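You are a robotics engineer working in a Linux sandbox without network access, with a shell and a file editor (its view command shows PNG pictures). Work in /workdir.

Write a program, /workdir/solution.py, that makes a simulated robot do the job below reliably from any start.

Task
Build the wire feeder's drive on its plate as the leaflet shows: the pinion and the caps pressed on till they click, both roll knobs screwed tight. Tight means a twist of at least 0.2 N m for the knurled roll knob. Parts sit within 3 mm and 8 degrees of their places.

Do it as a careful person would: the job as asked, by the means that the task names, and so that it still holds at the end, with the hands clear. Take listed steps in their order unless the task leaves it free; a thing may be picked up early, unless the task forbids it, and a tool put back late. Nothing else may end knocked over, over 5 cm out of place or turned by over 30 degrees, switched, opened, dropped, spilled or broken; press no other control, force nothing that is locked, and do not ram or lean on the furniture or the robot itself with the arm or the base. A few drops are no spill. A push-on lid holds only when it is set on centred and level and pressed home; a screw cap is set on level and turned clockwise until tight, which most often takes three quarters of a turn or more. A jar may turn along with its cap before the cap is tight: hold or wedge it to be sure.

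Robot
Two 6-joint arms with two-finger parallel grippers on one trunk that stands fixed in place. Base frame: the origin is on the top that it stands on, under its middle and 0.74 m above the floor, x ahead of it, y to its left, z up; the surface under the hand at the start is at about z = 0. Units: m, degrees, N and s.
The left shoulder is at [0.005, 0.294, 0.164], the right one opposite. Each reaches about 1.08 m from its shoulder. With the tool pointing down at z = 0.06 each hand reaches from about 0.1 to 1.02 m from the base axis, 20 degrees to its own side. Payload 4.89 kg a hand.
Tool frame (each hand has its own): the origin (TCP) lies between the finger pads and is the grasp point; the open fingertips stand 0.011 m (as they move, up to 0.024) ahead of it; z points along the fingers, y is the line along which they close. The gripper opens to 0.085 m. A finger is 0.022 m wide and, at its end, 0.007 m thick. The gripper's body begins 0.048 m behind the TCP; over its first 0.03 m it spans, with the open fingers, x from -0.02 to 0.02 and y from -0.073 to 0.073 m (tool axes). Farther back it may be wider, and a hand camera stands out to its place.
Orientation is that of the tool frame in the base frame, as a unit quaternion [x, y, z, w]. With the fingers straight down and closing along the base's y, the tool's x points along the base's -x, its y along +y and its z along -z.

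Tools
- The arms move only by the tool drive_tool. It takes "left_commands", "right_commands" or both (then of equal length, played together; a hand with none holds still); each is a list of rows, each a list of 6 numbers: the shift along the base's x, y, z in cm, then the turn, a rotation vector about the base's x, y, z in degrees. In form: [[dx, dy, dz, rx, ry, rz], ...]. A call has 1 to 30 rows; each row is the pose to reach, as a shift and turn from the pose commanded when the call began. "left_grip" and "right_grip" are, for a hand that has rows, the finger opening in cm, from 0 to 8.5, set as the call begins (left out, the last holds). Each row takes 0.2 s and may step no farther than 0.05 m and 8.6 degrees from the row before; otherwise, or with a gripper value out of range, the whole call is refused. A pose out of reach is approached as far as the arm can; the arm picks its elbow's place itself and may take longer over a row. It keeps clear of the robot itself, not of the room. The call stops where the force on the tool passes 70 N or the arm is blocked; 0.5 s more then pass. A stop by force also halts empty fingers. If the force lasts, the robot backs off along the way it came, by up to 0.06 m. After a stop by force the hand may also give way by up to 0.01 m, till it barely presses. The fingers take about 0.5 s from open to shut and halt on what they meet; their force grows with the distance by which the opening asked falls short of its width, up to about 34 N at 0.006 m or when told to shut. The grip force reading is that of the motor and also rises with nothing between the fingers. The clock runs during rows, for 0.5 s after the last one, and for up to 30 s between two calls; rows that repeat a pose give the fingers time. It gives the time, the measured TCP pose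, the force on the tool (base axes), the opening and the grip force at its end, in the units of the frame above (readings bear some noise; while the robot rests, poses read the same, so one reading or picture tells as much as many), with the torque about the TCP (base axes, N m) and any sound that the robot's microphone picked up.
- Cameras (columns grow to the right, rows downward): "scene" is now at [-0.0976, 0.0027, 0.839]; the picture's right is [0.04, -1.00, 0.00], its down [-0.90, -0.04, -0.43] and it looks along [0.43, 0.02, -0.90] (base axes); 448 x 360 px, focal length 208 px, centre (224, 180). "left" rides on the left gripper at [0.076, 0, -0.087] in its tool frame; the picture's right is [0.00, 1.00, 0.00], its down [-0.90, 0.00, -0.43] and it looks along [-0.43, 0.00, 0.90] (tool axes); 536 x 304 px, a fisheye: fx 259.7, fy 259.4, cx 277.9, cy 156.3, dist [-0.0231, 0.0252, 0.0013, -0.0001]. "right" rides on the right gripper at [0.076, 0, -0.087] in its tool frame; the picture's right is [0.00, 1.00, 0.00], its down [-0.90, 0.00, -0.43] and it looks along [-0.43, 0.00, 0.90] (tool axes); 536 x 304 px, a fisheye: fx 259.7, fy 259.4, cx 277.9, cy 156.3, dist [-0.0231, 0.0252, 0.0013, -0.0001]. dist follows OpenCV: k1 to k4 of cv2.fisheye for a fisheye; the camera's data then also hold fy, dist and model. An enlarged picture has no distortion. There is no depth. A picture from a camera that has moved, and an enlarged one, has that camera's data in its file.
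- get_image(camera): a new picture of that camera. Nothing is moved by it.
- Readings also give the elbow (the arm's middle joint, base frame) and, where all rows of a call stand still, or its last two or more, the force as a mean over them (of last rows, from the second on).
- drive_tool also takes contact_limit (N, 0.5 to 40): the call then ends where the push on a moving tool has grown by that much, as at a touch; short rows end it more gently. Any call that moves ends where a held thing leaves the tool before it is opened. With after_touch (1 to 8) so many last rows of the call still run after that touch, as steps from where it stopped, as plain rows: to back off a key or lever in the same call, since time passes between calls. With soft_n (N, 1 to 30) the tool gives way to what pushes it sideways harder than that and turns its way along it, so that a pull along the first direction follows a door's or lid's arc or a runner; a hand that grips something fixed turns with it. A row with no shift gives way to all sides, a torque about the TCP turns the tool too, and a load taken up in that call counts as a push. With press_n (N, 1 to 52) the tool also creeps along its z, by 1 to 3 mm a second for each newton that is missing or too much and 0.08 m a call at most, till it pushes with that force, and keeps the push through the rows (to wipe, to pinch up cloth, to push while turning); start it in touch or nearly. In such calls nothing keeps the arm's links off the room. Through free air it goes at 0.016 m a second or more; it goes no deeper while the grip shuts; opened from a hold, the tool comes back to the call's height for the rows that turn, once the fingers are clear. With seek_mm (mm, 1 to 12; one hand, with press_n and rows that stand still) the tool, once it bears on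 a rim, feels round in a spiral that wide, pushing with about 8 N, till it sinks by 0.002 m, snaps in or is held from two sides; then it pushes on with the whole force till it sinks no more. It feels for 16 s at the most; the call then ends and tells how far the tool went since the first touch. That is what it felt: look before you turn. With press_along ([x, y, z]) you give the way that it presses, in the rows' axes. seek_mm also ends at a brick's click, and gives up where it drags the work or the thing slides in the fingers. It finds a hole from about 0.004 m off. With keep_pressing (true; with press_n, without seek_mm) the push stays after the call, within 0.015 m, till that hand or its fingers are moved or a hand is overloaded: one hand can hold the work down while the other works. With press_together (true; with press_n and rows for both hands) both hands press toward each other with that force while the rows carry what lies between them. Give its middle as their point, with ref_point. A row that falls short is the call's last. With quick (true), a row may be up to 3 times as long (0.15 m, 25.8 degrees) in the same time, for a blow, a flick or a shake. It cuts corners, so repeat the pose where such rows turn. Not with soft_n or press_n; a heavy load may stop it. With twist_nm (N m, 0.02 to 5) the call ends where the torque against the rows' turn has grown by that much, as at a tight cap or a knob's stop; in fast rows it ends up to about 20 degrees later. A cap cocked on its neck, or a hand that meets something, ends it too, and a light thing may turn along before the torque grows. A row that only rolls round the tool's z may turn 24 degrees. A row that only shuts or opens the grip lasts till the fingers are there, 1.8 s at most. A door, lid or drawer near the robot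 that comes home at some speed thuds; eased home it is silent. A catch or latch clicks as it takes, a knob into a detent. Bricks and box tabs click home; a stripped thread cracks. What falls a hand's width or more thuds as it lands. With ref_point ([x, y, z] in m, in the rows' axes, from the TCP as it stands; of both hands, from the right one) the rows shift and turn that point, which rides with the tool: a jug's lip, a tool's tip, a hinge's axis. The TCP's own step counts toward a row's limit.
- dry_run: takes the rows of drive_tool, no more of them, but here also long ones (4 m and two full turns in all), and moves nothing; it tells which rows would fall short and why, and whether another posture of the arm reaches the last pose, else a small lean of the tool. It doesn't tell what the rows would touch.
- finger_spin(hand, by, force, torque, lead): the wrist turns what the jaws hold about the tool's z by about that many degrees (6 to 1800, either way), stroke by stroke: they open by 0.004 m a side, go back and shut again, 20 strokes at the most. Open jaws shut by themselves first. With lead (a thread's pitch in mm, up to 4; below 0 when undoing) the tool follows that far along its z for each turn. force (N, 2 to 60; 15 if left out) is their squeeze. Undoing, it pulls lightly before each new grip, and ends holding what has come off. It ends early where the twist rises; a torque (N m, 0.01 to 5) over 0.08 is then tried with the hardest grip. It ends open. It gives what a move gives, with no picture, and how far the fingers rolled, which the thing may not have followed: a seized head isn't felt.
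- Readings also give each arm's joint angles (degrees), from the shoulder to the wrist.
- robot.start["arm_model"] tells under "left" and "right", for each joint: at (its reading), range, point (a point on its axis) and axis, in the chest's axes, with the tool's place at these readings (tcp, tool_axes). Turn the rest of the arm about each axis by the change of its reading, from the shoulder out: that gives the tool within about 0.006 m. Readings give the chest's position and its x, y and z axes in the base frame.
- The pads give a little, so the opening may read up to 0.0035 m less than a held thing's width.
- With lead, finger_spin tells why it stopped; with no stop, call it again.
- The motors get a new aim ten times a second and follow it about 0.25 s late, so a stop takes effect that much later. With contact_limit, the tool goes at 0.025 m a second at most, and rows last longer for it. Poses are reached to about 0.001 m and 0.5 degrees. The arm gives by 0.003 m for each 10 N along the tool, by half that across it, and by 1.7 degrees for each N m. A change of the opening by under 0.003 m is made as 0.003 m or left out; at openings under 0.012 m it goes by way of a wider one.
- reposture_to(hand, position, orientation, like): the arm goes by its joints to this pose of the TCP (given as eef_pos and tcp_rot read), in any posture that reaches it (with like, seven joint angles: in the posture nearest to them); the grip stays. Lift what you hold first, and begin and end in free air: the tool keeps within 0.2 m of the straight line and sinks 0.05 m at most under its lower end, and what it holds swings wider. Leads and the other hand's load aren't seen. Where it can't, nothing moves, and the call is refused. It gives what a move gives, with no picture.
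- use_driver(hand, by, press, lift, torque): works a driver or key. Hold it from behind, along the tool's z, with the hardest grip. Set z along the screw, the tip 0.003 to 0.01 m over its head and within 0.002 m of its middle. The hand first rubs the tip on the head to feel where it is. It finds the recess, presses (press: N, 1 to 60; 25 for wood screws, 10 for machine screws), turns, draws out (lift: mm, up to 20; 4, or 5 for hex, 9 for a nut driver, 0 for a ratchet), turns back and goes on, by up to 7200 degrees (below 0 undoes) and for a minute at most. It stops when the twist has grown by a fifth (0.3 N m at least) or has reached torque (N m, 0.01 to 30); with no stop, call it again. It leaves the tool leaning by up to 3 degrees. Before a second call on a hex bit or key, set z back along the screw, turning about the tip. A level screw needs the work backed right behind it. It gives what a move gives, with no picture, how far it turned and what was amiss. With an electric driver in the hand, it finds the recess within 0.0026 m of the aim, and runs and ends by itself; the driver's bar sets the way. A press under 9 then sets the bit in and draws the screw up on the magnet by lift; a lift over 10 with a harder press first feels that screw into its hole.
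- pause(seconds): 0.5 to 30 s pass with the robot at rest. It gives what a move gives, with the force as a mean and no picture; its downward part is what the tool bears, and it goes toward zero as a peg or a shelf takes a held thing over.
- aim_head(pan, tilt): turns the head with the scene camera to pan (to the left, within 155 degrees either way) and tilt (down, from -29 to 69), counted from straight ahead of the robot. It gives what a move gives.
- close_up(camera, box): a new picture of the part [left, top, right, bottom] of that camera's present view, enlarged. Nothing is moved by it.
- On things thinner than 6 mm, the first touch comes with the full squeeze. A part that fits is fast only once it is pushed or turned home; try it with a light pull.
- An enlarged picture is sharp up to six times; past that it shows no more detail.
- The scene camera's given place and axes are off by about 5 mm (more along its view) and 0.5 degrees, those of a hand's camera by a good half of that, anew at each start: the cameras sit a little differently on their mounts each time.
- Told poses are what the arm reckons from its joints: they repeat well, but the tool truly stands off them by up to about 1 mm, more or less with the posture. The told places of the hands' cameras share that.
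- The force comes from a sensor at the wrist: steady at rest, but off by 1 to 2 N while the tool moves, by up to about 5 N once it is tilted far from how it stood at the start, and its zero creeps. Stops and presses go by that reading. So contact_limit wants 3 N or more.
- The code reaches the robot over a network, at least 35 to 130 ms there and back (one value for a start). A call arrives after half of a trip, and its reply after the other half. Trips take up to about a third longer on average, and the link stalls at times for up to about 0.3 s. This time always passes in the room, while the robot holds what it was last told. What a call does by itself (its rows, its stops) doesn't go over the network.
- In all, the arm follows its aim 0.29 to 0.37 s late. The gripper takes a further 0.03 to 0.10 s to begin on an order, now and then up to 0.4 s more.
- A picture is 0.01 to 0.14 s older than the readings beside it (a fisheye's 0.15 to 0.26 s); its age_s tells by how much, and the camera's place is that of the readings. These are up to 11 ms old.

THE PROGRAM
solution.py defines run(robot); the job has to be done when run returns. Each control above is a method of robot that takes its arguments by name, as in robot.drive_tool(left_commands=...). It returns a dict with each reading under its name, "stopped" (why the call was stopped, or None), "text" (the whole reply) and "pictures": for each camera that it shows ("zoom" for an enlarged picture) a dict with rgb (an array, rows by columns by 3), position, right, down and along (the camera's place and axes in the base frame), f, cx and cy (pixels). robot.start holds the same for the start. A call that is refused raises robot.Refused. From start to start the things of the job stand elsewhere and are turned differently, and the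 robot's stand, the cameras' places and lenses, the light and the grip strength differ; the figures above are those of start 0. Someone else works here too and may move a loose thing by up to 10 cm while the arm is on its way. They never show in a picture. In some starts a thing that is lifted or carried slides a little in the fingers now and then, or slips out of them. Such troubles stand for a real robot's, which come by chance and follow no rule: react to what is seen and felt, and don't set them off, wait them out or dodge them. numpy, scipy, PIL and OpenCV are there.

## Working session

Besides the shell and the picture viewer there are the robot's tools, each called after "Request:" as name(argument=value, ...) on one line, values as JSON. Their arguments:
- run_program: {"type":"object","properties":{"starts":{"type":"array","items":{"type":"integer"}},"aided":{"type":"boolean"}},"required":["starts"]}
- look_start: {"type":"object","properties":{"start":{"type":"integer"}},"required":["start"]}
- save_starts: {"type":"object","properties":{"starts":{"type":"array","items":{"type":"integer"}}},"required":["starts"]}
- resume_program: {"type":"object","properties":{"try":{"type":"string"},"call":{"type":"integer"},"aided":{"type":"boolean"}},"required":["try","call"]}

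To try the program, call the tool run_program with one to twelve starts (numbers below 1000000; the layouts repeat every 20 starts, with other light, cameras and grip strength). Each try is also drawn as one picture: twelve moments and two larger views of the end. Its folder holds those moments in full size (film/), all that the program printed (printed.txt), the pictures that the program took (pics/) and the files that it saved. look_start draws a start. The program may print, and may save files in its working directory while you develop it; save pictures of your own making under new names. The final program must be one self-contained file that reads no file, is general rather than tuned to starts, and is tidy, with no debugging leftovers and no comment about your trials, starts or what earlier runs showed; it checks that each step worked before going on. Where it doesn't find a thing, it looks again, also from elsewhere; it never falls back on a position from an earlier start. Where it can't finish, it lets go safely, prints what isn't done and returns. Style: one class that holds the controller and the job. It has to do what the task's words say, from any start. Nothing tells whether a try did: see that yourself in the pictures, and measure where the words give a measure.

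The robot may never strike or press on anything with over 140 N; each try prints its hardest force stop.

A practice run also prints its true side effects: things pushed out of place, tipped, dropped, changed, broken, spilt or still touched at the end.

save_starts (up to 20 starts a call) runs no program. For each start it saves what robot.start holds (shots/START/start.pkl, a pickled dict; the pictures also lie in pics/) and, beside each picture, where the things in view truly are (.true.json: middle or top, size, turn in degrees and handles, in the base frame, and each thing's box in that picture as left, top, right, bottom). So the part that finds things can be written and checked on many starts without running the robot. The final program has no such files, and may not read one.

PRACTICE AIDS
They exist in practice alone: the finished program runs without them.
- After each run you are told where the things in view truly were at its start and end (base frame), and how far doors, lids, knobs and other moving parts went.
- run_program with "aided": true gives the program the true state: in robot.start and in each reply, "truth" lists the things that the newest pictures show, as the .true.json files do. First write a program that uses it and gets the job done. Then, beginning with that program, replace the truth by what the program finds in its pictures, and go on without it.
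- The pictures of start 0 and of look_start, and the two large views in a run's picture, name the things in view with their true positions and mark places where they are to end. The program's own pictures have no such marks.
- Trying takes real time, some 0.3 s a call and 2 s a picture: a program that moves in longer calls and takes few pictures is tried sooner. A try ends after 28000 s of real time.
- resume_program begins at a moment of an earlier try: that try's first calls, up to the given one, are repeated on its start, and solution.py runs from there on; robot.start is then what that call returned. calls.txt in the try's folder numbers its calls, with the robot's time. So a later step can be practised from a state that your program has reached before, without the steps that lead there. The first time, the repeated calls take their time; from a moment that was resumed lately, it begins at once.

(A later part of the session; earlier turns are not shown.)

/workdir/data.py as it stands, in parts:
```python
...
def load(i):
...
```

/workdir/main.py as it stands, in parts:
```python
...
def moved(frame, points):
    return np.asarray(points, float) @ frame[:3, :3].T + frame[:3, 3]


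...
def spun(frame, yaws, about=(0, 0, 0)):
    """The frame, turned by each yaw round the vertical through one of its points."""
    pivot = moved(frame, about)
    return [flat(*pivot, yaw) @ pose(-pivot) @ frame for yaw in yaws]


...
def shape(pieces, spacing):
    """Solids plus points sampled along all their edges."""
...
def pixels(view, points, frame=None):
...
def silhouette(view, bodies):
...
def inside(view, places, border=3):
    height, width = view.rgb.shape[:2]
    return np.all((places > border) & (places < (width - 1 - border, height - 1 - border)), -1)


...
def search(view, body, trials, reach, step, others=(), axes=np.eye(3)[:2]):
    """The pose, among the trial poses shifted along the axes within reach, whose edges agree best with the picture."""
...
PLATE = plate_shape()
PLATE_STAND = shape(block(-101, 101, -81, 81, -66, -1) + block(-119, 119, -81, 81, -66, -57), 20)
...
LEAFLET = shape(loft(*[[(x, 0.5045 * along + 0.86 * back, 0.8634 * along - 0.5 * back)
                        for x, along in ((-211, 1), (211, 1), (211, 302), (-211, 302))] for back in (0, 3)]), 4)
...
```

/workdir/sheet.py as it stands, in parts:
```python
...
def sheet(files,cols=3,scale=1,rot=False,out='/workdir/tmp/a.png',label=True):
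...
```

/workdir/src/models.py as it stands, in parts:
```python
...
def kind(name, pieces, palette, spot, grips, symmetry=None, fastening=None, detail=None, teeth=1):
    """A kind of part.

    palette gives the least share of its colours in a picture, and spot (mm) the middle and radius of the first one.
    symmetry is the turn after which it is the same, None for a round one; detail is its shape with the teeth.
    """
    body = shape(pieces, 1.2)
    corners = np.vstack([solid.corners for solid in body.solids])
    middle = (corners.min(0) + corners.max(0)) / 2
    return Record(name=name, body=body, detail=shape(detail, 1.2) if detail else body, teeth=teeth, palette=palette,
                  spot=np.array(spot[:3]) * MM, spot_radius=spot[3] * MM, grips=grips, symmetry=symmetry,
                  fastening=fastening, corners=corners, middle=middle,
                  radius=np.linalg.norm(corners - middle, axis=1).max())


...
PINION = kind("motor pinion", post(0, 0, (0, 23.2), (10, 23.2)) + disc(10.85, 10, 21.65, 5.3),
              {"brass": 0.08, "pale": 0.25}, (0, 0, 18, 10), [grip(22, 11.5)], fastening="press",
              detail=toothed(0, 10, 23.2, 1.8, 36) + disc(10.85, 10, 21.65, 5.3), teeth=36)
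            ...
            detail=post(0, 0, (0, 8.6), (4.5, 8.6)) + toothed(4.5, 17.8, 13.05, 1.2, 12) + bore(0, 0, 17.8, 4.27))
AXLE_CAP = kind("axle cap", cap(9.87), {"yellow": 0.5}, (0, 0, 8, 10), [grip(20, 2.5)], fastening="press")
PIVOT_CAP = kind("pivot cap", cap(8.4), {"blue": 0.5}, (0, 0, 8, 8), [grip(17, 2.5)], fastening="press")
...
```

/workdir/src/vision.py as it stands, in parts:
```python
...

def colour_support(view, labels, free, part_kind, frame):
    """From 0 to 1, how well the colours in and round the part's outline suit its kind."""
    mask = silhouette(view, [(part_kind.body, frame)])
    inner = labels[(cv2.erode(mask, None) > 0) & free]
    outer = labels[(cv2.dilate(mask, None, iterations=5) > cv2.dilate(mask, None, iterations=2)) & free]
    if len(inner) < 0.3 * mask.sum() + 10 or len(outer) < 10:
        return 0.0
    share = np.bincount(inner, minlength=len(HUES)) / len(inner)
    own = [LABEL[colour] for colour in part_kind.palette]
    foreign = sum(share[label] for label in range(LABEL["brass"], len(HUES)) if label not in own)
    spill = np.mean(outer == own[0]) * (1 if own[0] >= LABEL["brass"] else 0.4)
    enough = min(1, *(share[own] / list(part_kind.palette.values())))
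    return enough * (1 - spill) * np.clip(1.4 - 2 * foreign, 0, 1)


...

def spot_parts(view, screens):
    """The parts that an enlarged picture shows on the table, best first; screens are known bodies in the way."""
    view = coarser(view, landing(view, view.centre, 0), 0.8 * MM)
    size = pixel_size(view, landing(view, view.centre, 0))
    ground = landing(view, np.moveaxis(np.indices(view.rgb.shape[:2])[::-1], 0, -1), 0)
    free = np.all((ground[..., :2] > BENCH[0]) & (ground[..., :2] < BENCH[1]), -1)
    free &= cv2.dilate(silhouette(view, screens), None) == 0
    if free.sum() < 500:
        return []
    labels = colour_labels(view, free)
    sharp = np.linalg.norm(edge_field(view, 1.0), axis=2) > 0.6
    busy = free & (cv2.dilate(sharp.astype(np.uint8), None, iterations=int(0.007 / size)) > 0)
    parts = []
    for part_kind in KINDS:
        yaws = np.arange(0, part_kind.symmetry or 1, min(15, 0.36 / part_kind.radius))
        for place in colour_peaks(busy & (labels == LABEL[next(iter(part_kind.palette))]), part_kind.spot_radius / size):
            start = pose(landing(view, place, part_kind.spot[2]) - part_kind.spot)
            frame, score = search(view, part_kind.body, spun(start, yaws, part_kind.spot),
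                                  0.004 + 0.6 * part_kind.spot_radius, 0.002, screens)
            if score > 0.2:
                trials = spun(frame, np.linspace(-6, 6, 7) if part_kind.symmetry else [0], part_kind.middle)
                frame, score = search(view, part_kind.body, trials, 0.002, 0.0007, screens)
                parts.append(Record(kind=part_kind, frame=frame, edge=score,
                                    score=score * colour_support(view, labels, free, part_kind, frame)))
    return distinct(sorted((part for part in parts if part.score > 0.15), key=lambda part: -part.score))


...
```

```bash
cd /workdir && cat src/control.py && cat build.py data.py tmp/det2.py
```

```text
SIDE = {"left": 1, "right": -1}
OTHER = {"left": "right", "right": "left"}
OPEN = 0.085
CARRY_HEIGHT = 0.155


def stance(position, yaw, lean=0.0):
    """A tool pose as x, y, z, yaw and lean; lean tips the fingers about their closing line, away from the camera."""
    return np.r_[position, yaw, lean].astype(float)


def frame_of(target):
    return pose(target[:3], turn("z", target[3]) @ turn("y", 180 - target[4]))


class WireDriveBuilder:
    """Drives the robot and builds the wire drive."""

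    class_placeholder = None

    def __init__(self, robot):
        self.robot = robot
        self.state = dict(robot.start)
        self.shoulder = {hand: np.array(robot.start["arm_model"][hand]["point"][0][:2]) for hand in SIDE}
        self.lens = {hand: view_of(robot.start["pictures"][hand]) for hand in SIDE}
        self.mount = {hand: inverse(self.tool(hand)) @ self.lens[hand].frame for hand in SIDE}
        self.mount_error = {hand: np.zeros(6) for hand in SIDE}
        self.plate = {}
        self.leaflet = []
        self.loose = []
        self.fitted = []

    # Controller

    def call(self, control, **arguments):
        reply = getattr(self.robot, control)(**arguments)
        self.state.update(reply)
        return reply

    def tool(self, hand):
        return pose(self.state[hand + "_eef_pos"], Rotation.from_quat(self.state[hand + "_tcp_rot"]).as_matrix())

    def opening(self, hand):
        return self.state[hand + "_gripper_width"]

    def heading(self, hand, position):
        """The yaw at which the wrist is in the middle of its range, with the hand at this position."""
        dx, dy = position[:2] - self.shoulder[hand]
        return np.degrees(np.arctan2(dy, dx) + SIDE[hand] * np.arcsin(min(0.7, 0.134 / np.hypot(dx, dy))))

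    def unwound(self, hand, position, yaw):
        middle = self.heading(hand, position)
        return middle + (yaw - middle + 180) % 360 - 180

    def here(self, hand):
        tool = self.tool(hand)
        yaw = np.degrees(np.arctan2(-tool[0, 1], tool[1, 1]))
        angles = self.state[hand + "_joint angles"]
        wound = SIDE[hand] * (angles[-1] - angles[0])
        return stance(tool[:3, 3], wound + (yaw - wound + 180) % 360 - 180,
                      np.degrees(np.arctan2(-tool[2, 0], -tool[2, 2])))

    def rows_to(self, hand, targets):
        tool = self.tool(hand)
        turns = Rotation.from_matrix([frame_of(target)[:3, :3] @ tool[:3, :3].T for target in targets])
        return np.hstack([(np.array(targets)[:, :3] - tool[:3, 3]) * 100, turns.as_rotvec(degrees=True)])

    def drive(self, hand, rows, opening=None, **options):
        options[hand + "_commands"] = np.round(rows, 4).tolist()
        if opening is not None:
            options[hand + "_grip"] = float(np.clip(opening, 0, OPEN) * 100)
        return self.call("drive_tool", **options)

    def divided(self, hand, route, step, swing):
        points = [self.here(hand)]
        for target in route:
            change = target - points[-1]
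            count = int(np.ceil(max(np.linalg.norm(change[:3]) / step, np.hypot(*change[3:]) / swing, 0.1)))
            points += list(np.linspace(points[-1], target, count + 1)[1:])
        return points[1:]

    def move(self, hand, *route, opening=None, step=0.04, **options):
        """Moves through the stances; false if the hand was stopped or fell short."""
        points = self.divided(hand, route, step, 7.5)
        while points:
            part, points = points[:22], points[22:]
            reply = self.drive(hand, self.rows_to(hand, part + ([] if points else part[-1:] * 2)), opening, **options)
            if reply["stopped"] or np.linalg.norm(self.here(hand)[:3] - part[-1][:3]) > 0.006:
                return False
        return True

    def settle(self, hand, target):
        for _ in range(3):
            error = self.here(hand) - target
            if np.linalg.norm(error[:2]) < 0.25 * MM and abs(error[2]) < 0.6 * MM and abs(error[3]) < 0.3:
                break
            self.move(hand, target)

    def reaches(self, hand, *route):
        rows = self.rows_to(hand, self.divided(hand, route, 1.0, 60))
        steps = np.vstack([np.zeros(3), rows[:, 3:]])
        for i in range(1, len(steps)):
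            other_way = steps[i] - 360 * unit(steps[i])
            if np.linalg.norm(other_way - steps[i - 1]) < np.linalg.norm(steps[i] - steps[i - 1]):
                steps[i] = other_way
        rows[:, 3:] = steps[1:]
        return "every row is in reach" in self.robot.dry_run(**{hand + "_commands": rows.tolist()})["text"]

    def set_grip(self, hand, opening):
        return self.drive(hand, np.zeros((2, 6)), opening)

    def raised(self, target, height):
        return np.r_[target[:2], max(target[2], height), target[3:]]

    def travel(self, hand, target, opening=None):
        height = max(CARRY_HEIGHT, 0)
        return self.move(hand, self.raised(self.here(hand), height), self.raised(target, height), target, opening=opening)

    def park(self, hand):
        place = np.array([0.40, SIDE[hand] * 0.42, 0.33])
        here = self.here(hand)
        if np.linalg.norm(here[:3] - place) > 0.01:
            self.move(hand, self.raised(here, 0.19), stance(place, 0))

    # Seeing

    def camera(self, hand, target=None):
        tool = self.tool(hand) if target is None else frame_of(target)
        return nudged(tool @ self.mount[hand], self.mount_error[hand])

    def close_up(self, hand, point, size):
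        """An enlarged picture from a hand's camera that shows about size (m) around the point."""
        lens, camera = self.lens[hand], self.camera(hand)
        height, width = lens.rgb.shape[:2]
        half = int(np.clip(lens.focal[0] * np.arctan(size / 2 / np.linalg.norm(point - camera[:3, 3])),
                           width / 12, height / 2))
        u, v = np.clip(pixels(lens, point, camera), half, (width - half, height - half)).astype(int).tolist()
        view = view_of(self.robot.close_up(camera=hand, box=[u - half, v - half, u + half, v + half])["pictures"]["zoom"])
        view.told, view.frame = view.frame, nudged(view.frame, self.mount_error[hand])
        view.hand = [(hand_shape(round(self.opening(hand) / MM))[1], self.tool(hand))]
        return view

    def facing(self, hand, point, yaw, lean, range_):
        """The stance from which the hand's camera looks straight at the point from that far."""
        camera = frame_of(stance((0, 0, 0), yaw, lean)) @ self.mount[hand]
        return stance(point - camera[:3, 2] * range_ - camera[:3, 3], yaw, lean)

    def calibrate(self, hand):
        """Finds the plate as this arm reckons it and the true seat of its camera, from several sides."""
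        plate, views, frames = self.plate[hand], [], []
        for yaw, lean, range_ in ((0, -22, 0.25), (50, 0, 0.23), (-30, 18, 0.21), (-110, 0, 0.23)):
            target = self.facing(hand, plate[:3, 3], yaw * SIDE[hand], lean, range_)
            self.move(hand, self.raised(self.here(hand), 0.17), target, opening=OPEN)
            view = self.close_up(hand, plate[:3, 3], 0.22)
            frame, _ = search(view, PLATE, plate, 0.008 if views else 0.02, 0.002, (0,) if views else (-2, 0, 2), view.hand)
            frame, quality = fit(view, PLATE, frame, (5, 5, 5, 1, 1, 2), (4, 3, 2, 1.2, 0.8), view.hand)
            print(hand, "calib", round(quality, 2), (frame[:3, 3] * 1000).round(1), round(yaw_of(frame), 2))
            if quality > 0.3:
                plate = plate if views else flat(*frame[:2, 3], PLATE_HEIGHT, yaw_of(frame))
                views.append(view)
                frames.append(frame)
        matches = [find_edges(view, PLATE, frame, 0.7 * MM, view.hand) for view, frame in zip(views, frames)]

        def residuals(values):
            cameras = [nudged(nudged(view.told, values[6:12]), error) for view, error in zip(views, values[12:].reshape(-1, 6))]
            return np.concatenate([misfit(match, nudged(plate, values[:6]), camera) for match, camera in zip(matches, cameras)])

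        spread = np.r_[[0.01, 0.01, 0.002, 0.002, 0.002, 0.05], [0.004] * 3, [0.008] * 3, ([0.0002] * 3 + [0.0004] * 3) * len(views)]
        values, weights = np.zeros(len(spread)), np.concatenate([match.weight for match in matches])
        for noise in (3, 1, 0.3, 0.15):
            values, _ = solve(residuals, weights, values, spread, noise * MM)
        self.plate[hand], self.mount_error[hand] = nudged(plate, values[:6]), values[6:12]
        print(hand, "plate", (self.plate[hand][:3, 3] * 1000).round(2), round(yaw_of(self.plate[hand]), 2), self.plate[hand][2, :2].round(4), "mount", (values[6:9] * 1000).round(2), np.degrees(values[9:12]).round(2), "views", (values[12:].reshape(-1, 6)[:, :3] * 1000).round(2).tolist())

    def assembly(self, hand, plate=None):
        plate = self.plate[hand] if plate is None else plate
        return [(seat.kind.body, plate @ seat.frame) for seat in self.fitted]

    def obstacles(self, hand, but=None):
        return ([(PLATE, self.plate[hand]), (PLATE_STAND, self.plate[hand])] + self.assembly(hand) + self.leaflet
                + [(part.kind.body, part.frame) for part in self.loose if part is not but])

    def room(self, target, opening, obstacles):
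        """The clearance that the hand has at this stance."""
        fingers, _, whole = hand_shape(round(opening / MM))
        return distance(moved(frame_of(target), np.vstack([fingers.points, whole.points])), obstacles)

    def holding_stance(self, hand, frame, hold, yaw, lean=0.0):
        """The stance that holds a part with this pose by this grip."""
        tips = moved(frame, np.r_[hold.at, hold.tips + 0.011 * abs(np.sin(np.radians(lean)))])
        yaw = self.unwound(hand, tips, yaw)
        return stance(tips - frame_of(stance(tips, yaw, lean))[:3, 2] * tip_reach(hold.width), yaw, lean)
import sys
parts=[open('/workdir/geo.py').read().replace('from types import','from functools import lru_cache\nfrom types import')]+[open(f'/workdir/src/{n}.py').read() for n in sys.argv[1:]]
open('/workdir/main.py','w').write(''.join(parts))
import sys; sys.path.insert(0,'/workdir')
from main import *
import pickle,glob
NAMES={'motor pinion':PINION,'roll gear':GEAR,'inlet wire guide':INLET,'centre wire guide':CENTRE,'outlet wire guide':OUTLET,'left pressure arm':LEFT_ARM,'right pressure arm':RIGHT_ARM,'spring tensioner':SPRING,'grooved feed roll':FEED_ROLL,'plain pressure roll':PRESSURE_ROLL,'knurled roll knob':KNOB,'axle cap':AXLE_CAP,'pivot cap':PIVOT_CAP}
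def truth_part(t):
    k=NAMES[t['name']]; f=flat(*t['centre'][:2],t['centre'][2]-k.middle[2] if t['centre'][2]>0.04 else 0,t['yaw']); f[:2,3]-=(f[:3,:3]@k.middle)[:2]
    return Record(kind=k,frame=f)
def load(i):
    rec,truth,state=pickle.load(open(glob.glob(f'/workdir/runs/01[45]_start{i}/rec.pkl')[0],'rb'))
    seen={}
    for t in truth+sum([r.get('truth') or [] for r in rec],[]): seen[t['name'],tuple(t['centre'])]=t
    views=[]
    for r in rec:
        if 'pic' in r: v=view_of(r['pic']); v.hand=[]
        else: v=r['view']; v.hand=[(hand_shape(85)[1],r['tool'])]
        v.arms=[(MAST,pose())]
        for h,sd in (('left',1),('right',-1)):
            base=flat(0.06,sd*0.42,0,-sd*state[h+'_joint angles'][0]); e=moved(inverse(base),state[h+'_elbow'])/MM
            b=upper_arm_shape(sd,e[[0,2]])
            if 'pic' not in r: b.solids=b.solids[:1]
            v.arms.append((b,base))
        v.tag=r['tag']; views.append(v)
    return views,[truth_part(t) for t in seen.values()]
import sys,time; sys.path.insert(0,'/workdir')
from data import *
import measure,collections
from sheet import sheet
fix=pickle.load(open('tmp/fix.pkl','rb')); bad=[]; good=collections.defaultdict(list)
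for i in map(int,sys.argv[1:]):
    views,parts=load(i); pl,lf=fix[i]; t=time.time(); allp=[]; best={}
    for v in views[1:]:
        scr=[(PLATE_STAND,pl),(PLATE,pl),(LEAFLET,lf)]+v.hand+v.arms
        for p in spot_parts(v,scr):
            p.view=v; allp.append(p)
    allp=distinct(sorted(allp,key=lambda p:-p.score-0.1*(p.view.tag=='hand')))
    mid=lambda p:moved(p.frame,p.kind.middle)[:2]
    left=list(parts); extra=[]
    for p in allp:
        m=[q for q in left if q.kind is p.kind and np.linalg.norm(mid(p)-mid(q))<0.02]
        if m:
            left=[q for q in left if q is not m[0]]; good[p.kind.name].append(p.score)
            dy=(yaw_of(p.frame)-yaw_of(m[0].frame)+p.kind.symmetry/2)%p.kind.symmetry-p.kind.symmetry/2 if p.kind.symmetry else 0
            if abs(dy)>8: print('   yaw',p.kind.name,round(dy),round(p.score,2)); bad.append(p)
        else:
            need=sum(s.kind is p.kind for s in SEATS)-sum(q.kind is p.kind for q in parts)-sum(q.kind is p.kind for q in extra)
            if need>0 and p.score>0.4: extra.append(p); good[p.kind.name].append(p.score)
            elif p.score>0.3: print('   false',p.kind.name,mid(p).round(3),round(p.score,2),round(p.edge,2),p.view.tag); bad.append(p)
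    print(i,'missed',[(q.kind.name,mid(q).round(3)) for q in left],'total',len(parts)-len(left)+len(extra),round(time.time()-t,1),'s',[(p.kind.name[:5],round(float(np.linalg.norm(abs(mid(p))-(0.06,0.42))),3)) for p in extra if np.linalg.norm(abs(mid(p))-(0.06,0.42))<0.17])
for k,x in good.items(): print(k,np.sort(x)[:3].round(2),np.median(x).round(2))
ims=[]
for p in sorted(bad,key=lambda p:-p.score)[:24]:
    v=p.view; im=measure.draw(v,p.kind.body,p.frame,(),2); c=(pixels(v,moved(p.frame,p.kind.middle))*2).astype(int)
    c=np.clip(c,0,np.array(im.shape[1::-1])); im=cv2.copyMakeBorder(im,150,150,150,150,0)[c[1]:c[1]+300,c[0]:c[0]+300].copy(); cv2.putText(im,f'{p.kind.name} {p.score:.2f}',(3,14),0,0.5,(255,0,255)); ims.append(im)
if ims: sheet(ims,6)
```

```bash
cd /workdir && python build.py models vision && rm -f tmp/a.png && (python tmp/det2.py 0 1 2 3 4 5 6 7 8 9 10 11 2>&1 | tail -70); cat solution.py; cat measure.py sheet.py
```

```text
   false feed roll [ 0.577 -0.121] 0.43 0.44 hand
   false roll gear [ 0.066 -0.339] 0.3 0.3 tile
0 missed [] total 20 7.6 s [('pivot', 0.141)]
   false pressure roll [0.327 0.148] 0.59 0.59 tile
   false axle cap [ 0.499 -0.291] 0.38 0.8 tile
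1 missed [('motor pinion', array([0.328, 0.145]))] total 18 7.9 s []
   false centre guide [ 0.385 -0.393] 0.3 0.46 tile
2 missed [] total 20 8.0 s [('pivot', 0.115)]
3 missed [] total 20 7.9 s [('pivot', 0.131)]
   false roll gear [ 0.286 -0.261] 0.77 0.8 hand
4 missed [] total 19 8.1 s []
5 missed [] total 20 8.3 s [('pivot', 0.142), ('pivot', 0.135)]
6 missed [] total 20 7.7 s []
   yaw outlet guide -156 0.79
   false left pressure arm [ 0.397 -0.233] 0.85 0.85 tile
   false roll knob [ 0.488 -0.206] 0.47 0.49 hand
   false roll knob [ 0.332 -0.499] 0.43 0.45 hand
   false roll knob [ 0.305 -0.28 ] 0.38 0.4 hand
   false axle cap [ 0.458 -0.369] 0.32 0.79 tile
7 missed [('right pressure arm', array([ 0.423, -0.221]))] total 18 6.6 s []
   false roll knob [0.4   0.411] 0.55 0.57 hand
   false spring tensioner [ 0.406 -0.419] 0.46 0.46 hand
   false pressure roll [0.329 0.138] 0.45 0.45 hand
   false roll knob [ 0.376 -0.419] 0.44 0.46 hand
8 missed [('spring tensioner', array([0.401, 0.408])), ('spring tensioner', array([ 0.379, -0.419])), ('motor pinion', array([0.325, 0.143]))] total 17 7.6 s []
   yaw inlet guide -88 0.92
9 missed [] total 20 7.7 s [('pivot', 0.169)]
   false pressure roll [0.292 0.148] 0.6 0.6 tile
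10 missed [('motor pinion', array([0.293, 0.147]))] total 19 8.0 s []
11 missed [] total 20 7.4 s [('pivot', 0.162)]
pivot cap [0.79 0.87 0.88] 0.92
pressure roll [0.83 0.85 0.85] 0.88
roll knob [0.72 0.76 0.77] 0.84
feed roll [0.71 0.73 0.73] 0.8
inlet guide [0.65 0.67 0.7 ] 0.78
roll gear [0.62 0.7  0.74] 0.81
axle cap [0.42 0.43 0.49] 0.87
right pressure arm [0.68 0.7  0.7 ] 0.73
left pressure arm [0.71 0.72 0.73] 0.77
motor pinion [0.66 0.68 0.68] 0.73
centre guide [0.62 0.65 0.71] 0.75
spring tensioner [0.48 0.56 0.57] 0.69
outlet guide [0.63 0.64 0.68] 0.71
import sys,time; sys.path.insert(0,'/workdir')
from main import *
import pickle
def run(robot):
    b=WireDriveBuilder(robot); t0=time.time(); rec=[]
    rows={}
    for h in SIDE: b.park(h)
    scene=view_of(robot.start['pictures']['scene']); H,W=scene.rgb.shape[:2]
    def tile(tag,x,y,z,hx,hy):
        c=pixels(scene,np.array([(x+a*hx,y+c*hy,z) for a in(-1,1) for c in(-1,1)]))
        lo,hi=c.min(0),c.max(0); half=max((hi-lo)/2/(W,H))*np.array([W,H]); mid=np.clip((lo+hi)/2,half,(W,H)-half)
        r=robot.close_up(camera='scene',box=np.r_[mid-half,mid+half].astype(int).tolist())
        rec.append(dict(tag=tag,pic=r['pictures']['zoom'],truth=r.get('truth')))
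    tile('middle',0.45,0,0.1,0.27,0.33)
    for x in (0.22,0.47):
        for y in (-0.42,-0.14,0.14,0.42): tile('tile',x,y,0,0.15,0.17)
    for h in SIDE:
        spots=[(np.r_[b.shoulder[h]+0.21*np.array([np.cos(a),SIDE[h]*np.sin(a)]),0],np.degrees(a)*SIDE[h],-45) for a in np.radians((-50,-5))]
        spots.append((np.array([0.44,SIDE[h]*0.1,0]),0,-25))
        for p,yaw,lean in spots:
            tg=b.facing(h,p,yaw,lean,0.30)
            if not b.reaches(h,tg): print('no',h,p,tg); continue
            b.move(h,tg)
            v=b.close_up(h,p,0.26)
            rec.append(dict(tag='hand',hand=h,view=Record(frame=v.frame,focal=v.focal,centre=v.centre,lens=None,rgb=v.rgb,cache={}),tool=b.tool(h)))
        b.park(h)
    pickle.dump((rec,robot.start['truth'],{k:v for k,v in b.state.items() if k!='pictures'}),open('rec.pkl','wb'))

    robot.aim_head(pan=150,tilt=-20)
from geo import *
import pickle, dev
from sheet import sheet
def toview(c):
    p=dict(position=c.p,right=c.R[0],down=c.R[1],along=c.R[2],f=c.f,fy=c.fy,cx=c.cx,cy=c.cy,rgb=c.rgb)
    if c.k is not None: p.update(model='fisheye',dist=c.k)
    v=view_of(p); v.told=v.frame.copy(); return v
def draw(view,body,frame,others=(),scale=1,im=None,col=(0,0,255)):
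    if im is None: im=cv2.resize(np.ascontiguousarray(view.rgb[...,::-1]),None,fx=scale,fy=scale,interpolation=cv2.INTER_CUBIC)
    idx=contour(view,body,frame,others)
    for u,v in (pixels(view,moved(frame,body.points[idx]))+0.5)*scale-0.5:
        cv2.circle(im,(int(round(u*8)),int(round(v*8))),7,col,-1,cv2.LINE_AA,3)
    return im
def tipz(w): return 11+np.sqrt(57.5**2-(w/2-5.7)**2)-44
def fingers(w):
    t=tipz(w); o=[]
    for s in (1,-1):
        y=sorted((s*w/2,s*(w/2+7.5))); o+=block(-11.2,11.2,*y,t-38,t+0.3)
        y=sorted((s*(w/2+7),s*(w/2+14))); o+=block(-11.2,11.2,*y,t-42,t-5)
        y=sorted((s*(w/2+2),s*(w/2+33))); o+=block(-18,18,*y,t-75,t-38)
    return shape(o,10)
def bundle(views,groups,build,dims,frame0,fixed=(),mount=None,free_mount=True,reaches=(4,3,2,1.5,1,0.8,0.6,0.6),dof=(1,1,1,0,0,1),dimspread=1.0,others=None,verbose=True):
    names=[k for k in dims if k not in fixed]; G=max(groups)+1
    counts=shape(build(dims)).counts
    x=np.zeros(12+len(names)+6*G)
    if mount is not None: x[6:12]=0
    m0=np.zeros(6) if mount is None else mount
    spread=np.r_[np.array([.02,.02,.01,.01,.01,.3])*(np.array(dof)+1e-6),np.array([.004]*3+[.008]*3)*(1 if free_mount else 1e-5),[dimspread*1e-3]*len(names),([.0003]*3+[.0005]*3)*G]
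    memo={}
    def unpack(x):
        key=tuple(x[12:12+len(names)])
        if key not in memo:
            d=dict(dims); d.update({k:dims[k]+v*1000 for k,v in zip(names,key)}); memo[key]=(d,shape(build(d),counts=counts))
        d,body=memo[key]
        e=x[12+len(names):].reshape(G,6)
        return d,body,nudged(frame0,x[:6]),[nudged(nudged(v.told,m0+x[6:12]),e[g]) for v,g in zip(views,groups)]
    for it,reach in enumerate(reaches):
        d,body,fr,cams=unpack(x)
        for v,c in zip(views,cams): v.frame=c
        ms=[find_edges(v,body,fr,reach*MM,[(fingers(85),v.tool)]) for v in views]
        def res(x):
            d,body,fr,cams=unpack(x); out=[]
            for m,c in zip(ms,cams):
                if m is not None: m.points=body.points[m.index]; out.append(misfit(m,fr,c))
            return np.concatenate(out)
        w=np.concatenate([m.weight for m in ms if m is not None])
        sp=spread.copy()
        if it<2: sp[12:12+len(names)]*=0.05
        x,err=solve(res,w,x,sp,max(0.12,reach/6)*MM)
    r=res(x); d,body,fr,cams=unpack(x)
    for v,c in zip(views,cams): v.frame=c
    if verbose:
        print('n',len(r),'median',np.median(np.abs(r[w>.5]))*1000,'pose',fr[:3,3].round(5),yaw_of(fr).round(2),'mount',(x[6:9]*1000).round(2),np.degrees(x[9:12]).round(3))
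        print({k:round(float(d[k]),2) for k in names})
    return d,body,fr,m0+x[6:12],x[12+len(names):].reshape(G,6)
def loadrec(path):
    rec=pickle.load(open(path,'rb'))
    for r in rec:
        r['view']=toview(r['cam']); r['view'].tool=pose(r['pose'][0],r['pose'][1].as_matrix())
    return rec
import sys,cv2,numpy as np,glob,os
def sheet(files,cols=3,scale=1,rot=False,out='/workdir/tmp/a.png',label=True):
    ims=[]
    for f in files:
        im=cv2.imread(f) if isinstance(f,str) else f
        if rot: im=np.ascontiguousarray(im[::-1,::-1])
        im=cv2.resize(im,None,fx=scale,fy=scale,interpolation=cv2.INTER_CUBIC if scale>=1 else cv2.INTER_AREA)
        if label and isinstance(f,str): cv2.putText(im,os.path.basename(f)[:-4],(3,14),0,0.45,(255,0,255),1)
        ims.append(im)
    H=max(i.shape[0] for i in ims);W=max(i.shape[1] for i in ims)
    rows=(len(ims)+cols-1)//cols
    o=np.zeros((rows*H,cols*W,3),np.uint8)
    for k,i in enumerate(ims): o[k//cols*H:k//cols*H+i.shape[0],k%cols*W:k%cols*W+i.shape[1]]=i
    cv2.imwrite(out,o)
if __name__=='__main__':
    import argparse
    a=argparse.ArgumentParser();a.add_argument('f',nargs='+');a.add_argument('-c',type=int,default=3);a.add_argument('-s',type=float,default=1);a.add_argument('-r',action='store_true');a.add_argument('-o',default='/workdir/tmp/a.png')
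    a=a.parse_args(); sheet(a.f,a.c,a.s,a.r,a.o)
```

```bash
cd /workdir && cat runs/012_start18/solution.py; ls runs; ls runs/012_start18 runs/012_start18/pics | head -40
```

```text
import sys,time; sys.path.insert(0,'/workdir')
from main import *
import measure,pickle
def run(robot):
    now=dict(robot.start); print(now.keys()); robot.start=pickle.load(open('/workdir/shots/18/start.pkl','rb'))
    b=WireDriveBuilder(robot); b.state.update(now); t0=time.time(); n=[0]
    b.plate,b.mount_error=pickle.load(open('/workdir/runs/010_start18/cal.pkl','rb'))
    b.call('pause',seconds=0.5)
    b.fitted=[SEATS[i] for i in (1,3,4,6,7,8,9,10,12,13)]
    up=np.array([0,0,1,0,0.])
    def show(h,tag):
        l=b.state; extra=[x for x in l['text'].split('\n') if not x.startswith(('left_','right_','chest','head','time'))]
        print('  ',tag,'t',l['time_s'],'p',l[h+'_eef_pos'],'F',l[h+'_ft_force'],'T',l[h+'_ft_torque'],'w',l[h+'_gripper_width'],l[h+'_gripper_force'],round(b.here(h)[3],1),extra)
    def save(view,items,tag):
        im=None
        for body,fr,oth in items: im=measure.draw(view,body,fr,oth,1,im)
        n[0]+=1; cv2.imwrite(f'o{n[0]:03d}_{tag}.png',im[::-1,::-1])
    def pick(h,k,frame,yaw,lean):
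        hold=k.grips[0]; s=b.holding_stance(h,frame,hold,yaw,lean)
        pre=s.copy(); d=s[:2]-b.shoulder[h]; pre[:2]=b.shoulder[h]+unit(d)*max(0.32,np.linalg.norm(d)); pre[2]=0.155
        b.move(h,b.raised(b.here(h),0.155),pre,s+up*0.045,opening=OPEN)
        v=b.close_up(h,moved(frame,k.middle),k.radius*2+0.04)
        f,sc=search(v,k.body,frame,0.012,0.001,(0,),v.hand)
        f,ql=fit(v,k.body,f,(5,5,0.5,0,0,0),(2,1.2,0.8,0.6),v.hand); save(v,[(k.body,f,v.hand)],'look')
        print('  look',round(sc,2),round(ql,2),((f-frame)[:3,3]*1000).round(2))
        s=b.holding_stance(h,f,hold,yaw,lean)
        b.move(h,s+up*0.03,opening=hold.width+0.008)
        b.move(h,s,step=0.005,contact_limit=6); show(h,'down')
        b.set_grip(h,0); show(h,'grip')
        rel=inverse(b.tool(h))@f
        b.move(h,s+up*0.04,pre)
        return rel
    def put(h,seat,rel,yaw):
        k=seat.kind
        def aim(rel,plate,lift):
            g=plate@seat.frame
            return stance(g[:3,3]-frame_of(stance((0,0,0),yaw))[:3,:3]@rel[:3,3]+(0,0,lift),yaw)
        hover=seat.entry+0.005
        print('room',b.room(aim(rel,b.plate[h],0),k.grips[0].width+0.004,b.obstacles(h)))
        b.travel(h,aim(rel,b.plate[h],hover)); show(h,'hover')
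        f0=b.tool(h)@rel
        v=b.close_up(h,moved(f0,k.middle),0.1)
        f,ql=fit(v,k.body,f0,(2,2,0.3,0,0,0),(2,1.2,0.8,0.6),v.hand)
        oth=v.hand+[(k.body,f)]+b.assembly(h)
        pl,qp=fit(v,PLATE,b.plate[h],(0.7,0.7,0.4,0.05,0.05,0.15),(1.2,0.8,0.6),oth); save(v,[(k.body,f,v.hand),(PLATE,pl,oth)],'held')
        print('  held',round(ql,2),(((inverse(b.tool(h))@f)[:3,3]-rel[:3,3])*1000).round(2),'plate',round(qp,2),(((pl-b.plate[h])@seat.frame)[:3,3]*1000).round(2))
        rel=inverse(b.tool(h))@f
        b.settle(h,aim(rel,pl,hover)); home=aim(rel,pl,0)
        b.move(h,home-up*0.001,step=0.002,contact_limit=4); show(h,'in %.1f'%((b.here(h)[2]-home[2])*1000))
        return home
    def leave(h,seat):
        k=seat.kind
        b.set_grip(h,k.grips[0].width+0.004); show(h,'open')
        b.move(h,b.here(h)+up*0.04,opening=None); b.set_grip(h,0.06); goal=b.plate[h]@seat.frame
        v=b.close_up(h,moved(goal,k.middle),0.08); oth=v.hand+b.assembly(h)+[(PLATE,b.plate[h])]
        f,_=search(v,k.body,goal,0.008,0.001,(0,),oth,axes=(2,1))
        f,ql=fit(v,k.body,f,(0.5,0.5,5,1,1,0),(2,1.2,0.8,0.6),oth,goal); save(v,[(k.body,f,oth)],'put')
        print('  put',round(ql,2),((inverse(goal)@f)[:3,3]*1000).round(2))
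        b.fitted.append(seat)
    h='left'; b.park('right')
    rel=pick(h,KNOB,flat(0.215,0.272,0),-44,-25)
    s=b.holding_stance(h,flat(0.35,0.25,0),KNOB.grips[0],-20,-25)
    b.travel(h,s+up*0.01); b.move(h,s-up*0.002,step=0.002,contact_limit=4); show(h,'set'); b.set_grip(h,0.04); b.move(h,b.here(h)+up*0.05)
    rel=pick(h,KNOB,flat(0.35,0.25,0),-20,0)
    home=put(h,SEATS[14],rel,-60)
    for i in range(4):
        b.call('finger_spin',hand=h,by=360,force=20,torque=0.3,lead=1.25); show(h,'spin %.1f'%((b.here(h)[2]-home[2])*1000)); print({k:v for k,v in b.state.items() if not k.startswith(('left','right','text','pict','arm','truth','chest'))})
        if b.state['stopped']: break
    leave(h,SEATS[14])
    for k,fr,seat,yaw,lean in ((AXLE_CAP,flat(0.379,0.353,0),SEATS[16],-10,0),(PIVOT_CAP,flat(0.247,0.419,0),SEATS[18],0,-25)):
        rel=pick(h,k,fr,yaw,lean)
        if lean:
            s=b.holding_stance(h,flat(0.35,0.25,0),k.grips[0],-20,lean)
            b.travel(h,s+up*0.01); b.move(h,s-up*0.002,step=0.002,contact_limit=4); show(h,'set'); b.set_grip(h,0.04); b.move(h,b.here(h)+up*0.05)
            rel=pick(h,k,flat(0.35,0.25,0),-20,0)
        home=put(h,seat,rel,-20)
        for F in (5,10,15,20,30,40):
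            b.drive(h,np.zeros((6,6)),press_n=F); show(h,'press %d %.1f'%(F,(b.here(h)[2]-home[2])*1000))
            if 'click' in b.state['text']: print(b.state['text']); break
        leave(h,seat)
002_start1
003_start5
004_start5
005_start5
006_start5
007_start5
008_start5
009_start18
010_start18
011_start18
012_start18
013_start18
014_start0
014_start1
014_start2
014_start3
015_start10
015_start11
015_start4
015_start5
015_start6
015_start7
015_start8
015_start9
runs/012_start18:
calls.txt
film
film.png
o001_look.png
o002_look.png
o003_held.png
o004_put.png
o005_look.png
o006_held.png
o007_put.png
o008_look.png
o009_look.png
o010_held.png
o011_put.png
pics
printed.txt
solution.py

runs/012_start18/pics:
383_zoom.json
383_zoom.png
394_zoom.json
394_zoom.png
400_zoom.json
400_zoom.png
415_zoom.json
415_zoom.png
417_zoom.json
417_zoom.png
423_zoom.json
423_zoom.png
438_zoom.json
438_zoom.png
440_zoom.json
440_zoom.png
450_zoom.json
450_zoom.png
457_zoom.json
457_zoom.png
```

View /workdir/tmp/a.png

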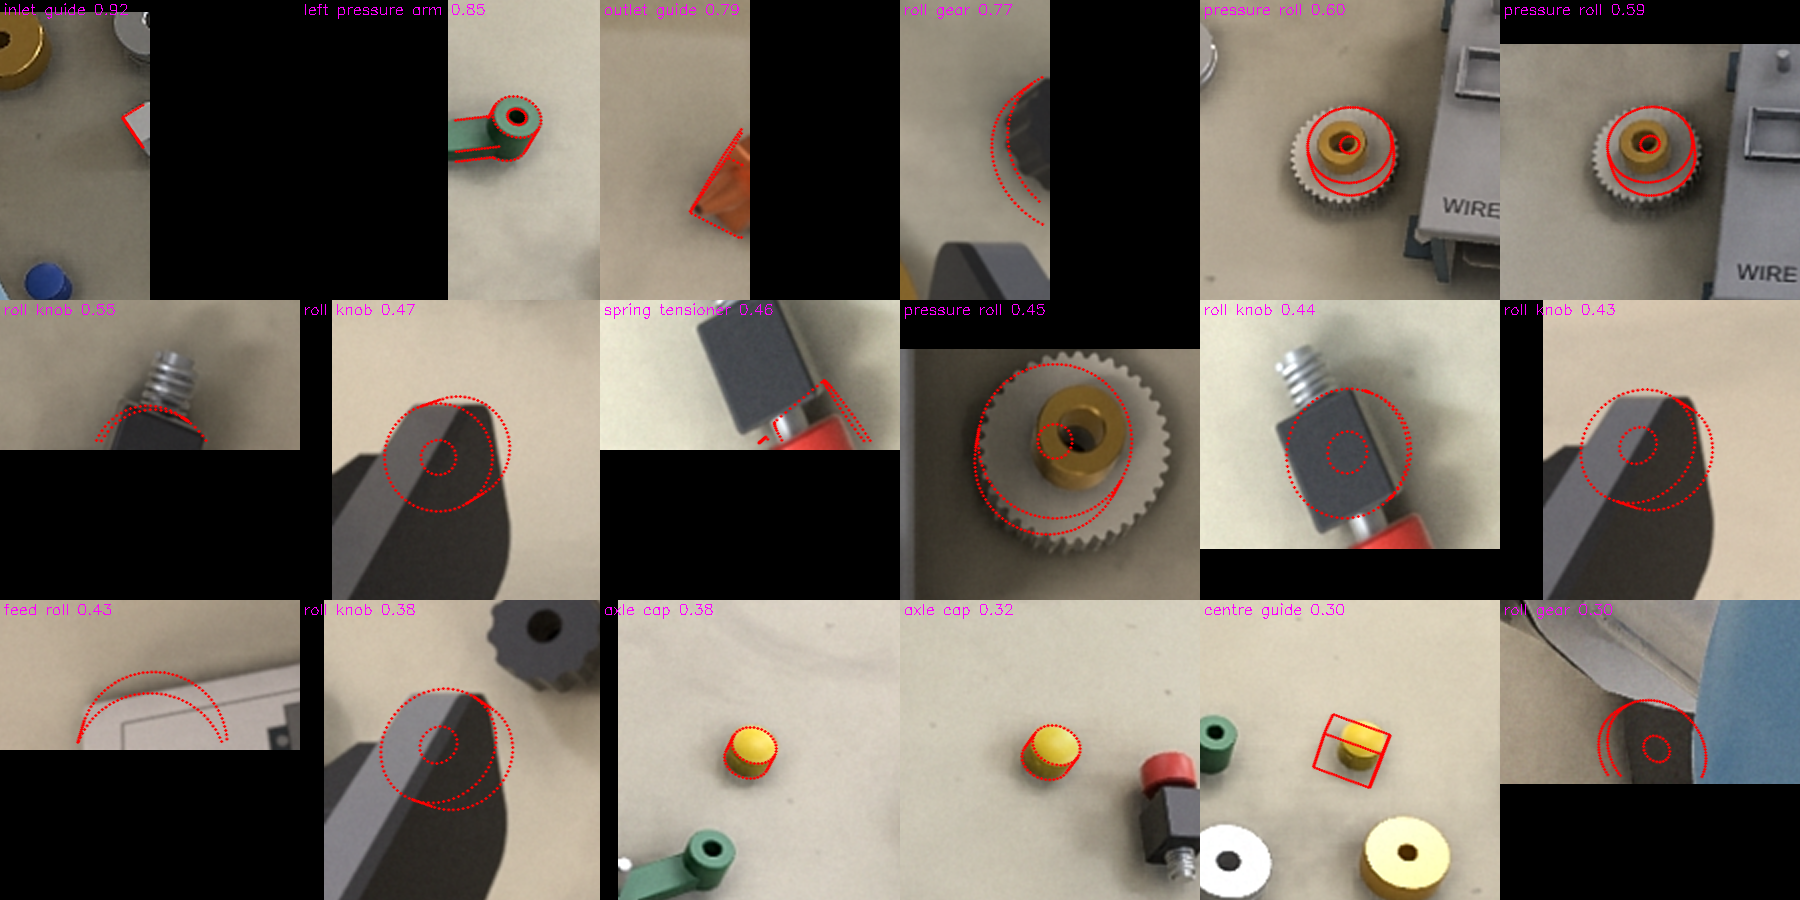

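```bash
cd /workdir && rm -f tmp/a.png && cat > tmp/ov2.py <<'E'
import sys; sys.path.insert(0,'/workdir')
from data import *
from sheet import sheet
fix=pickle.load(open('tmp/fix.pkl','rb')); ims=[]
for i in (7,8):
    views,parts=load(i); pl,lf=fix[i]
    for v in views[9:]:
        scr=[(PLATE_STAND,pl),(PLATE,pl),(LEAFLET,lf)]+v.hand+v.arms
        m=silhouette(v,scr); im=np.ascontiguousarray(v.rgb[...,::-1]).copy(); im[m>0]=im[m>0]*0.7+np.array([0,0,70]); ims.append(im)
        print(im.shape)
sheet(ims,4,0.6)
E
python tmp/ov2.py
```

```text
(536, 536, 3)
(536, 536, 3)
(536, 536, 3)
(536, 536, 3)
(536, 536, 3)
(536, 536, 3)
(536, 536, 3)
(536, 536, 3)
(536, 536, 3)
(536, 536, 3)
(536, 536, 3)
(536, 536, 3)
```

View /workdir/tmp/a.png

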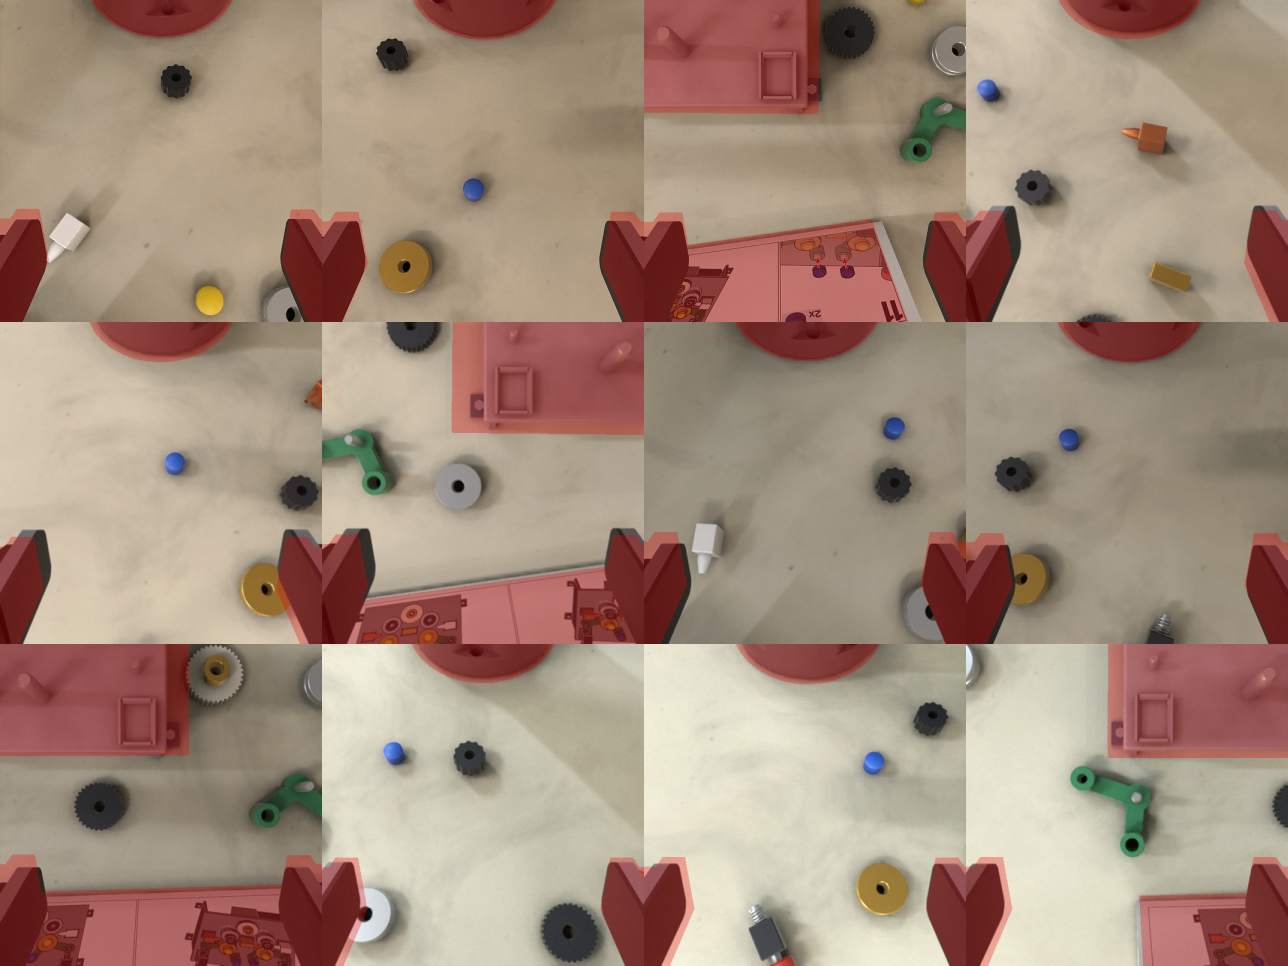

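```bash
cd /workdir && python - <<'E'
s=open('src/vision.py').read()
s=s.replace('''    if len(inner) < 0.3 * mask.sum() + 10 or len(outer) < 10:
        return 0.0
''','''    if min(len(inner), len(outer)) < 10 or shown(view, free, part_kind, frame) < 0.75:
        return 0.0
''')
s=s.replace('''def colour_support(''','''def shown(view, free, part_kind, frame):
    """The share of a part that falls on the free pixels of a view."""
    places = pixels(view, moved(frame, part_kind.body.points))
    columns, rows = places[inside(view, places)].astype(int).T
    return free[rows, columns].sum() / len(places)


def colour_support(''')
s=s.replace("enough = min(1, *(share[own] / list(part_kind.palette.values())))","enough = min(1, *((share[own] + 0.01) / (np.array(list(part_kind.palette.values())) + 0.01)))")
s=s.replace('''                trials = spun(frame, np.linspace(-6, 6, 7) if part_kind.symmetry else [0], part_kind.middle)
                frame, score = search(view, part_kind.body, trials, 0.002, 0.0007, screens)
''','''                frame, score = max((search(view, body, trials_round(part_kind, frame, body), 0.002, 0.0007, screens)
                                    for body in part_kind.looks), key=lambda result: result[1])
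''')
s=s.replace('''def spot_parts(''','''def trials_round(part_kind, frame, body):
    """Turns of a part that a fine search has to try: a few degrees either way, or across one tooth."""
    if part_kind.symmetry:
        return spun(frame, np.linspace(-6, 6, 7), part_kind.middle)
    return [frame] if body is part_kind.body else spun(frame, np.arange(5) * 72 / part_kind.teeth)


def spot_parts(''')
s=s.replace("if score > 0.2:","if score > 0.15:")
open('src/vision.py','w').write(s)
s=open('src/models.py').read()
s=s.replace('{"brass": 0.08, "pale": 0.25}','{"brass": 0.08}').replace('{"yellow": 0.5}','{"yellow": 0.2, "brass": 0}')
s=s.replace("detail=shape(detail, 1.2) if detail else body, teeth=teeth","looks=[body] + ([shape(detail, 1.2)] if detail else []), teeth=teeth")
open('src/models.py','w').write(s)
E
python build.py models vision && rm -f tmp/a.png && (python tmp/det2.py 0 1 2 3 4 5 6 7 8 9 10 11 2>&1 | tail -70)
```

```text
0 missed [] total 20 8.5 s [('pivot', 0.141)]
1 missed [] total 20 8.9 s []
   false centre guide [ 0.385 -0.393] 0.31 0.46 tile
2 missed [] total 20 8.9 s [('pivot', 0.115)]
3 missed [('roll gear', array([0.34 , 0.122]))] total 19 9.7 s [('pivot', 0.131)]
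4 missed [] total 20 8.2 s []
5 missed [] total 20 8.0 s [('pivot', 0.142), ('pivot', 0.135)]
6 missed [] total 20 8.3 s []
7 missed [] total 20 7.2 s []
   false roll knob [ 0.376 -0.419] 0.44 0.46 hand
8 missed [('spring tensioner', array([ 0.379, -0.419]))] total 19 8.1 s []
9 missed [] total 20 8.6 s [('pivot', 0.169)]
10 missed [] total 20 8.6 s []
11 missed [] total 20 8.2 s [('pivot', 0.162)]
pivot cap [0.79 0.84 0.85] 0.91
roll knob [0.77 0.78 0.8 ] 0.85
inlet guide [0.65 0.67 0.68] 0.75
pressure roll [0.83 0.85 0.85] 0.88
axle cap [0.77 0.79 0.79] 0.86
feed roll [0.71 0.73 0.75] 0.78
roll gear [0.62 0.7  0.74] 0.79
right pressure arm [0.7  0.73 0.73] 0.75
motor pinion [0.66 0.68 0.68] 0.74
centre guide [0.62 0.65 0.71] 0.75
spring tensioner [0.48 0.56 0.57] 0.69
outlet guide [0.63 0.64 0.66] 0.7
left pressure arm [0.57 0.74 0.74] 0.76
```

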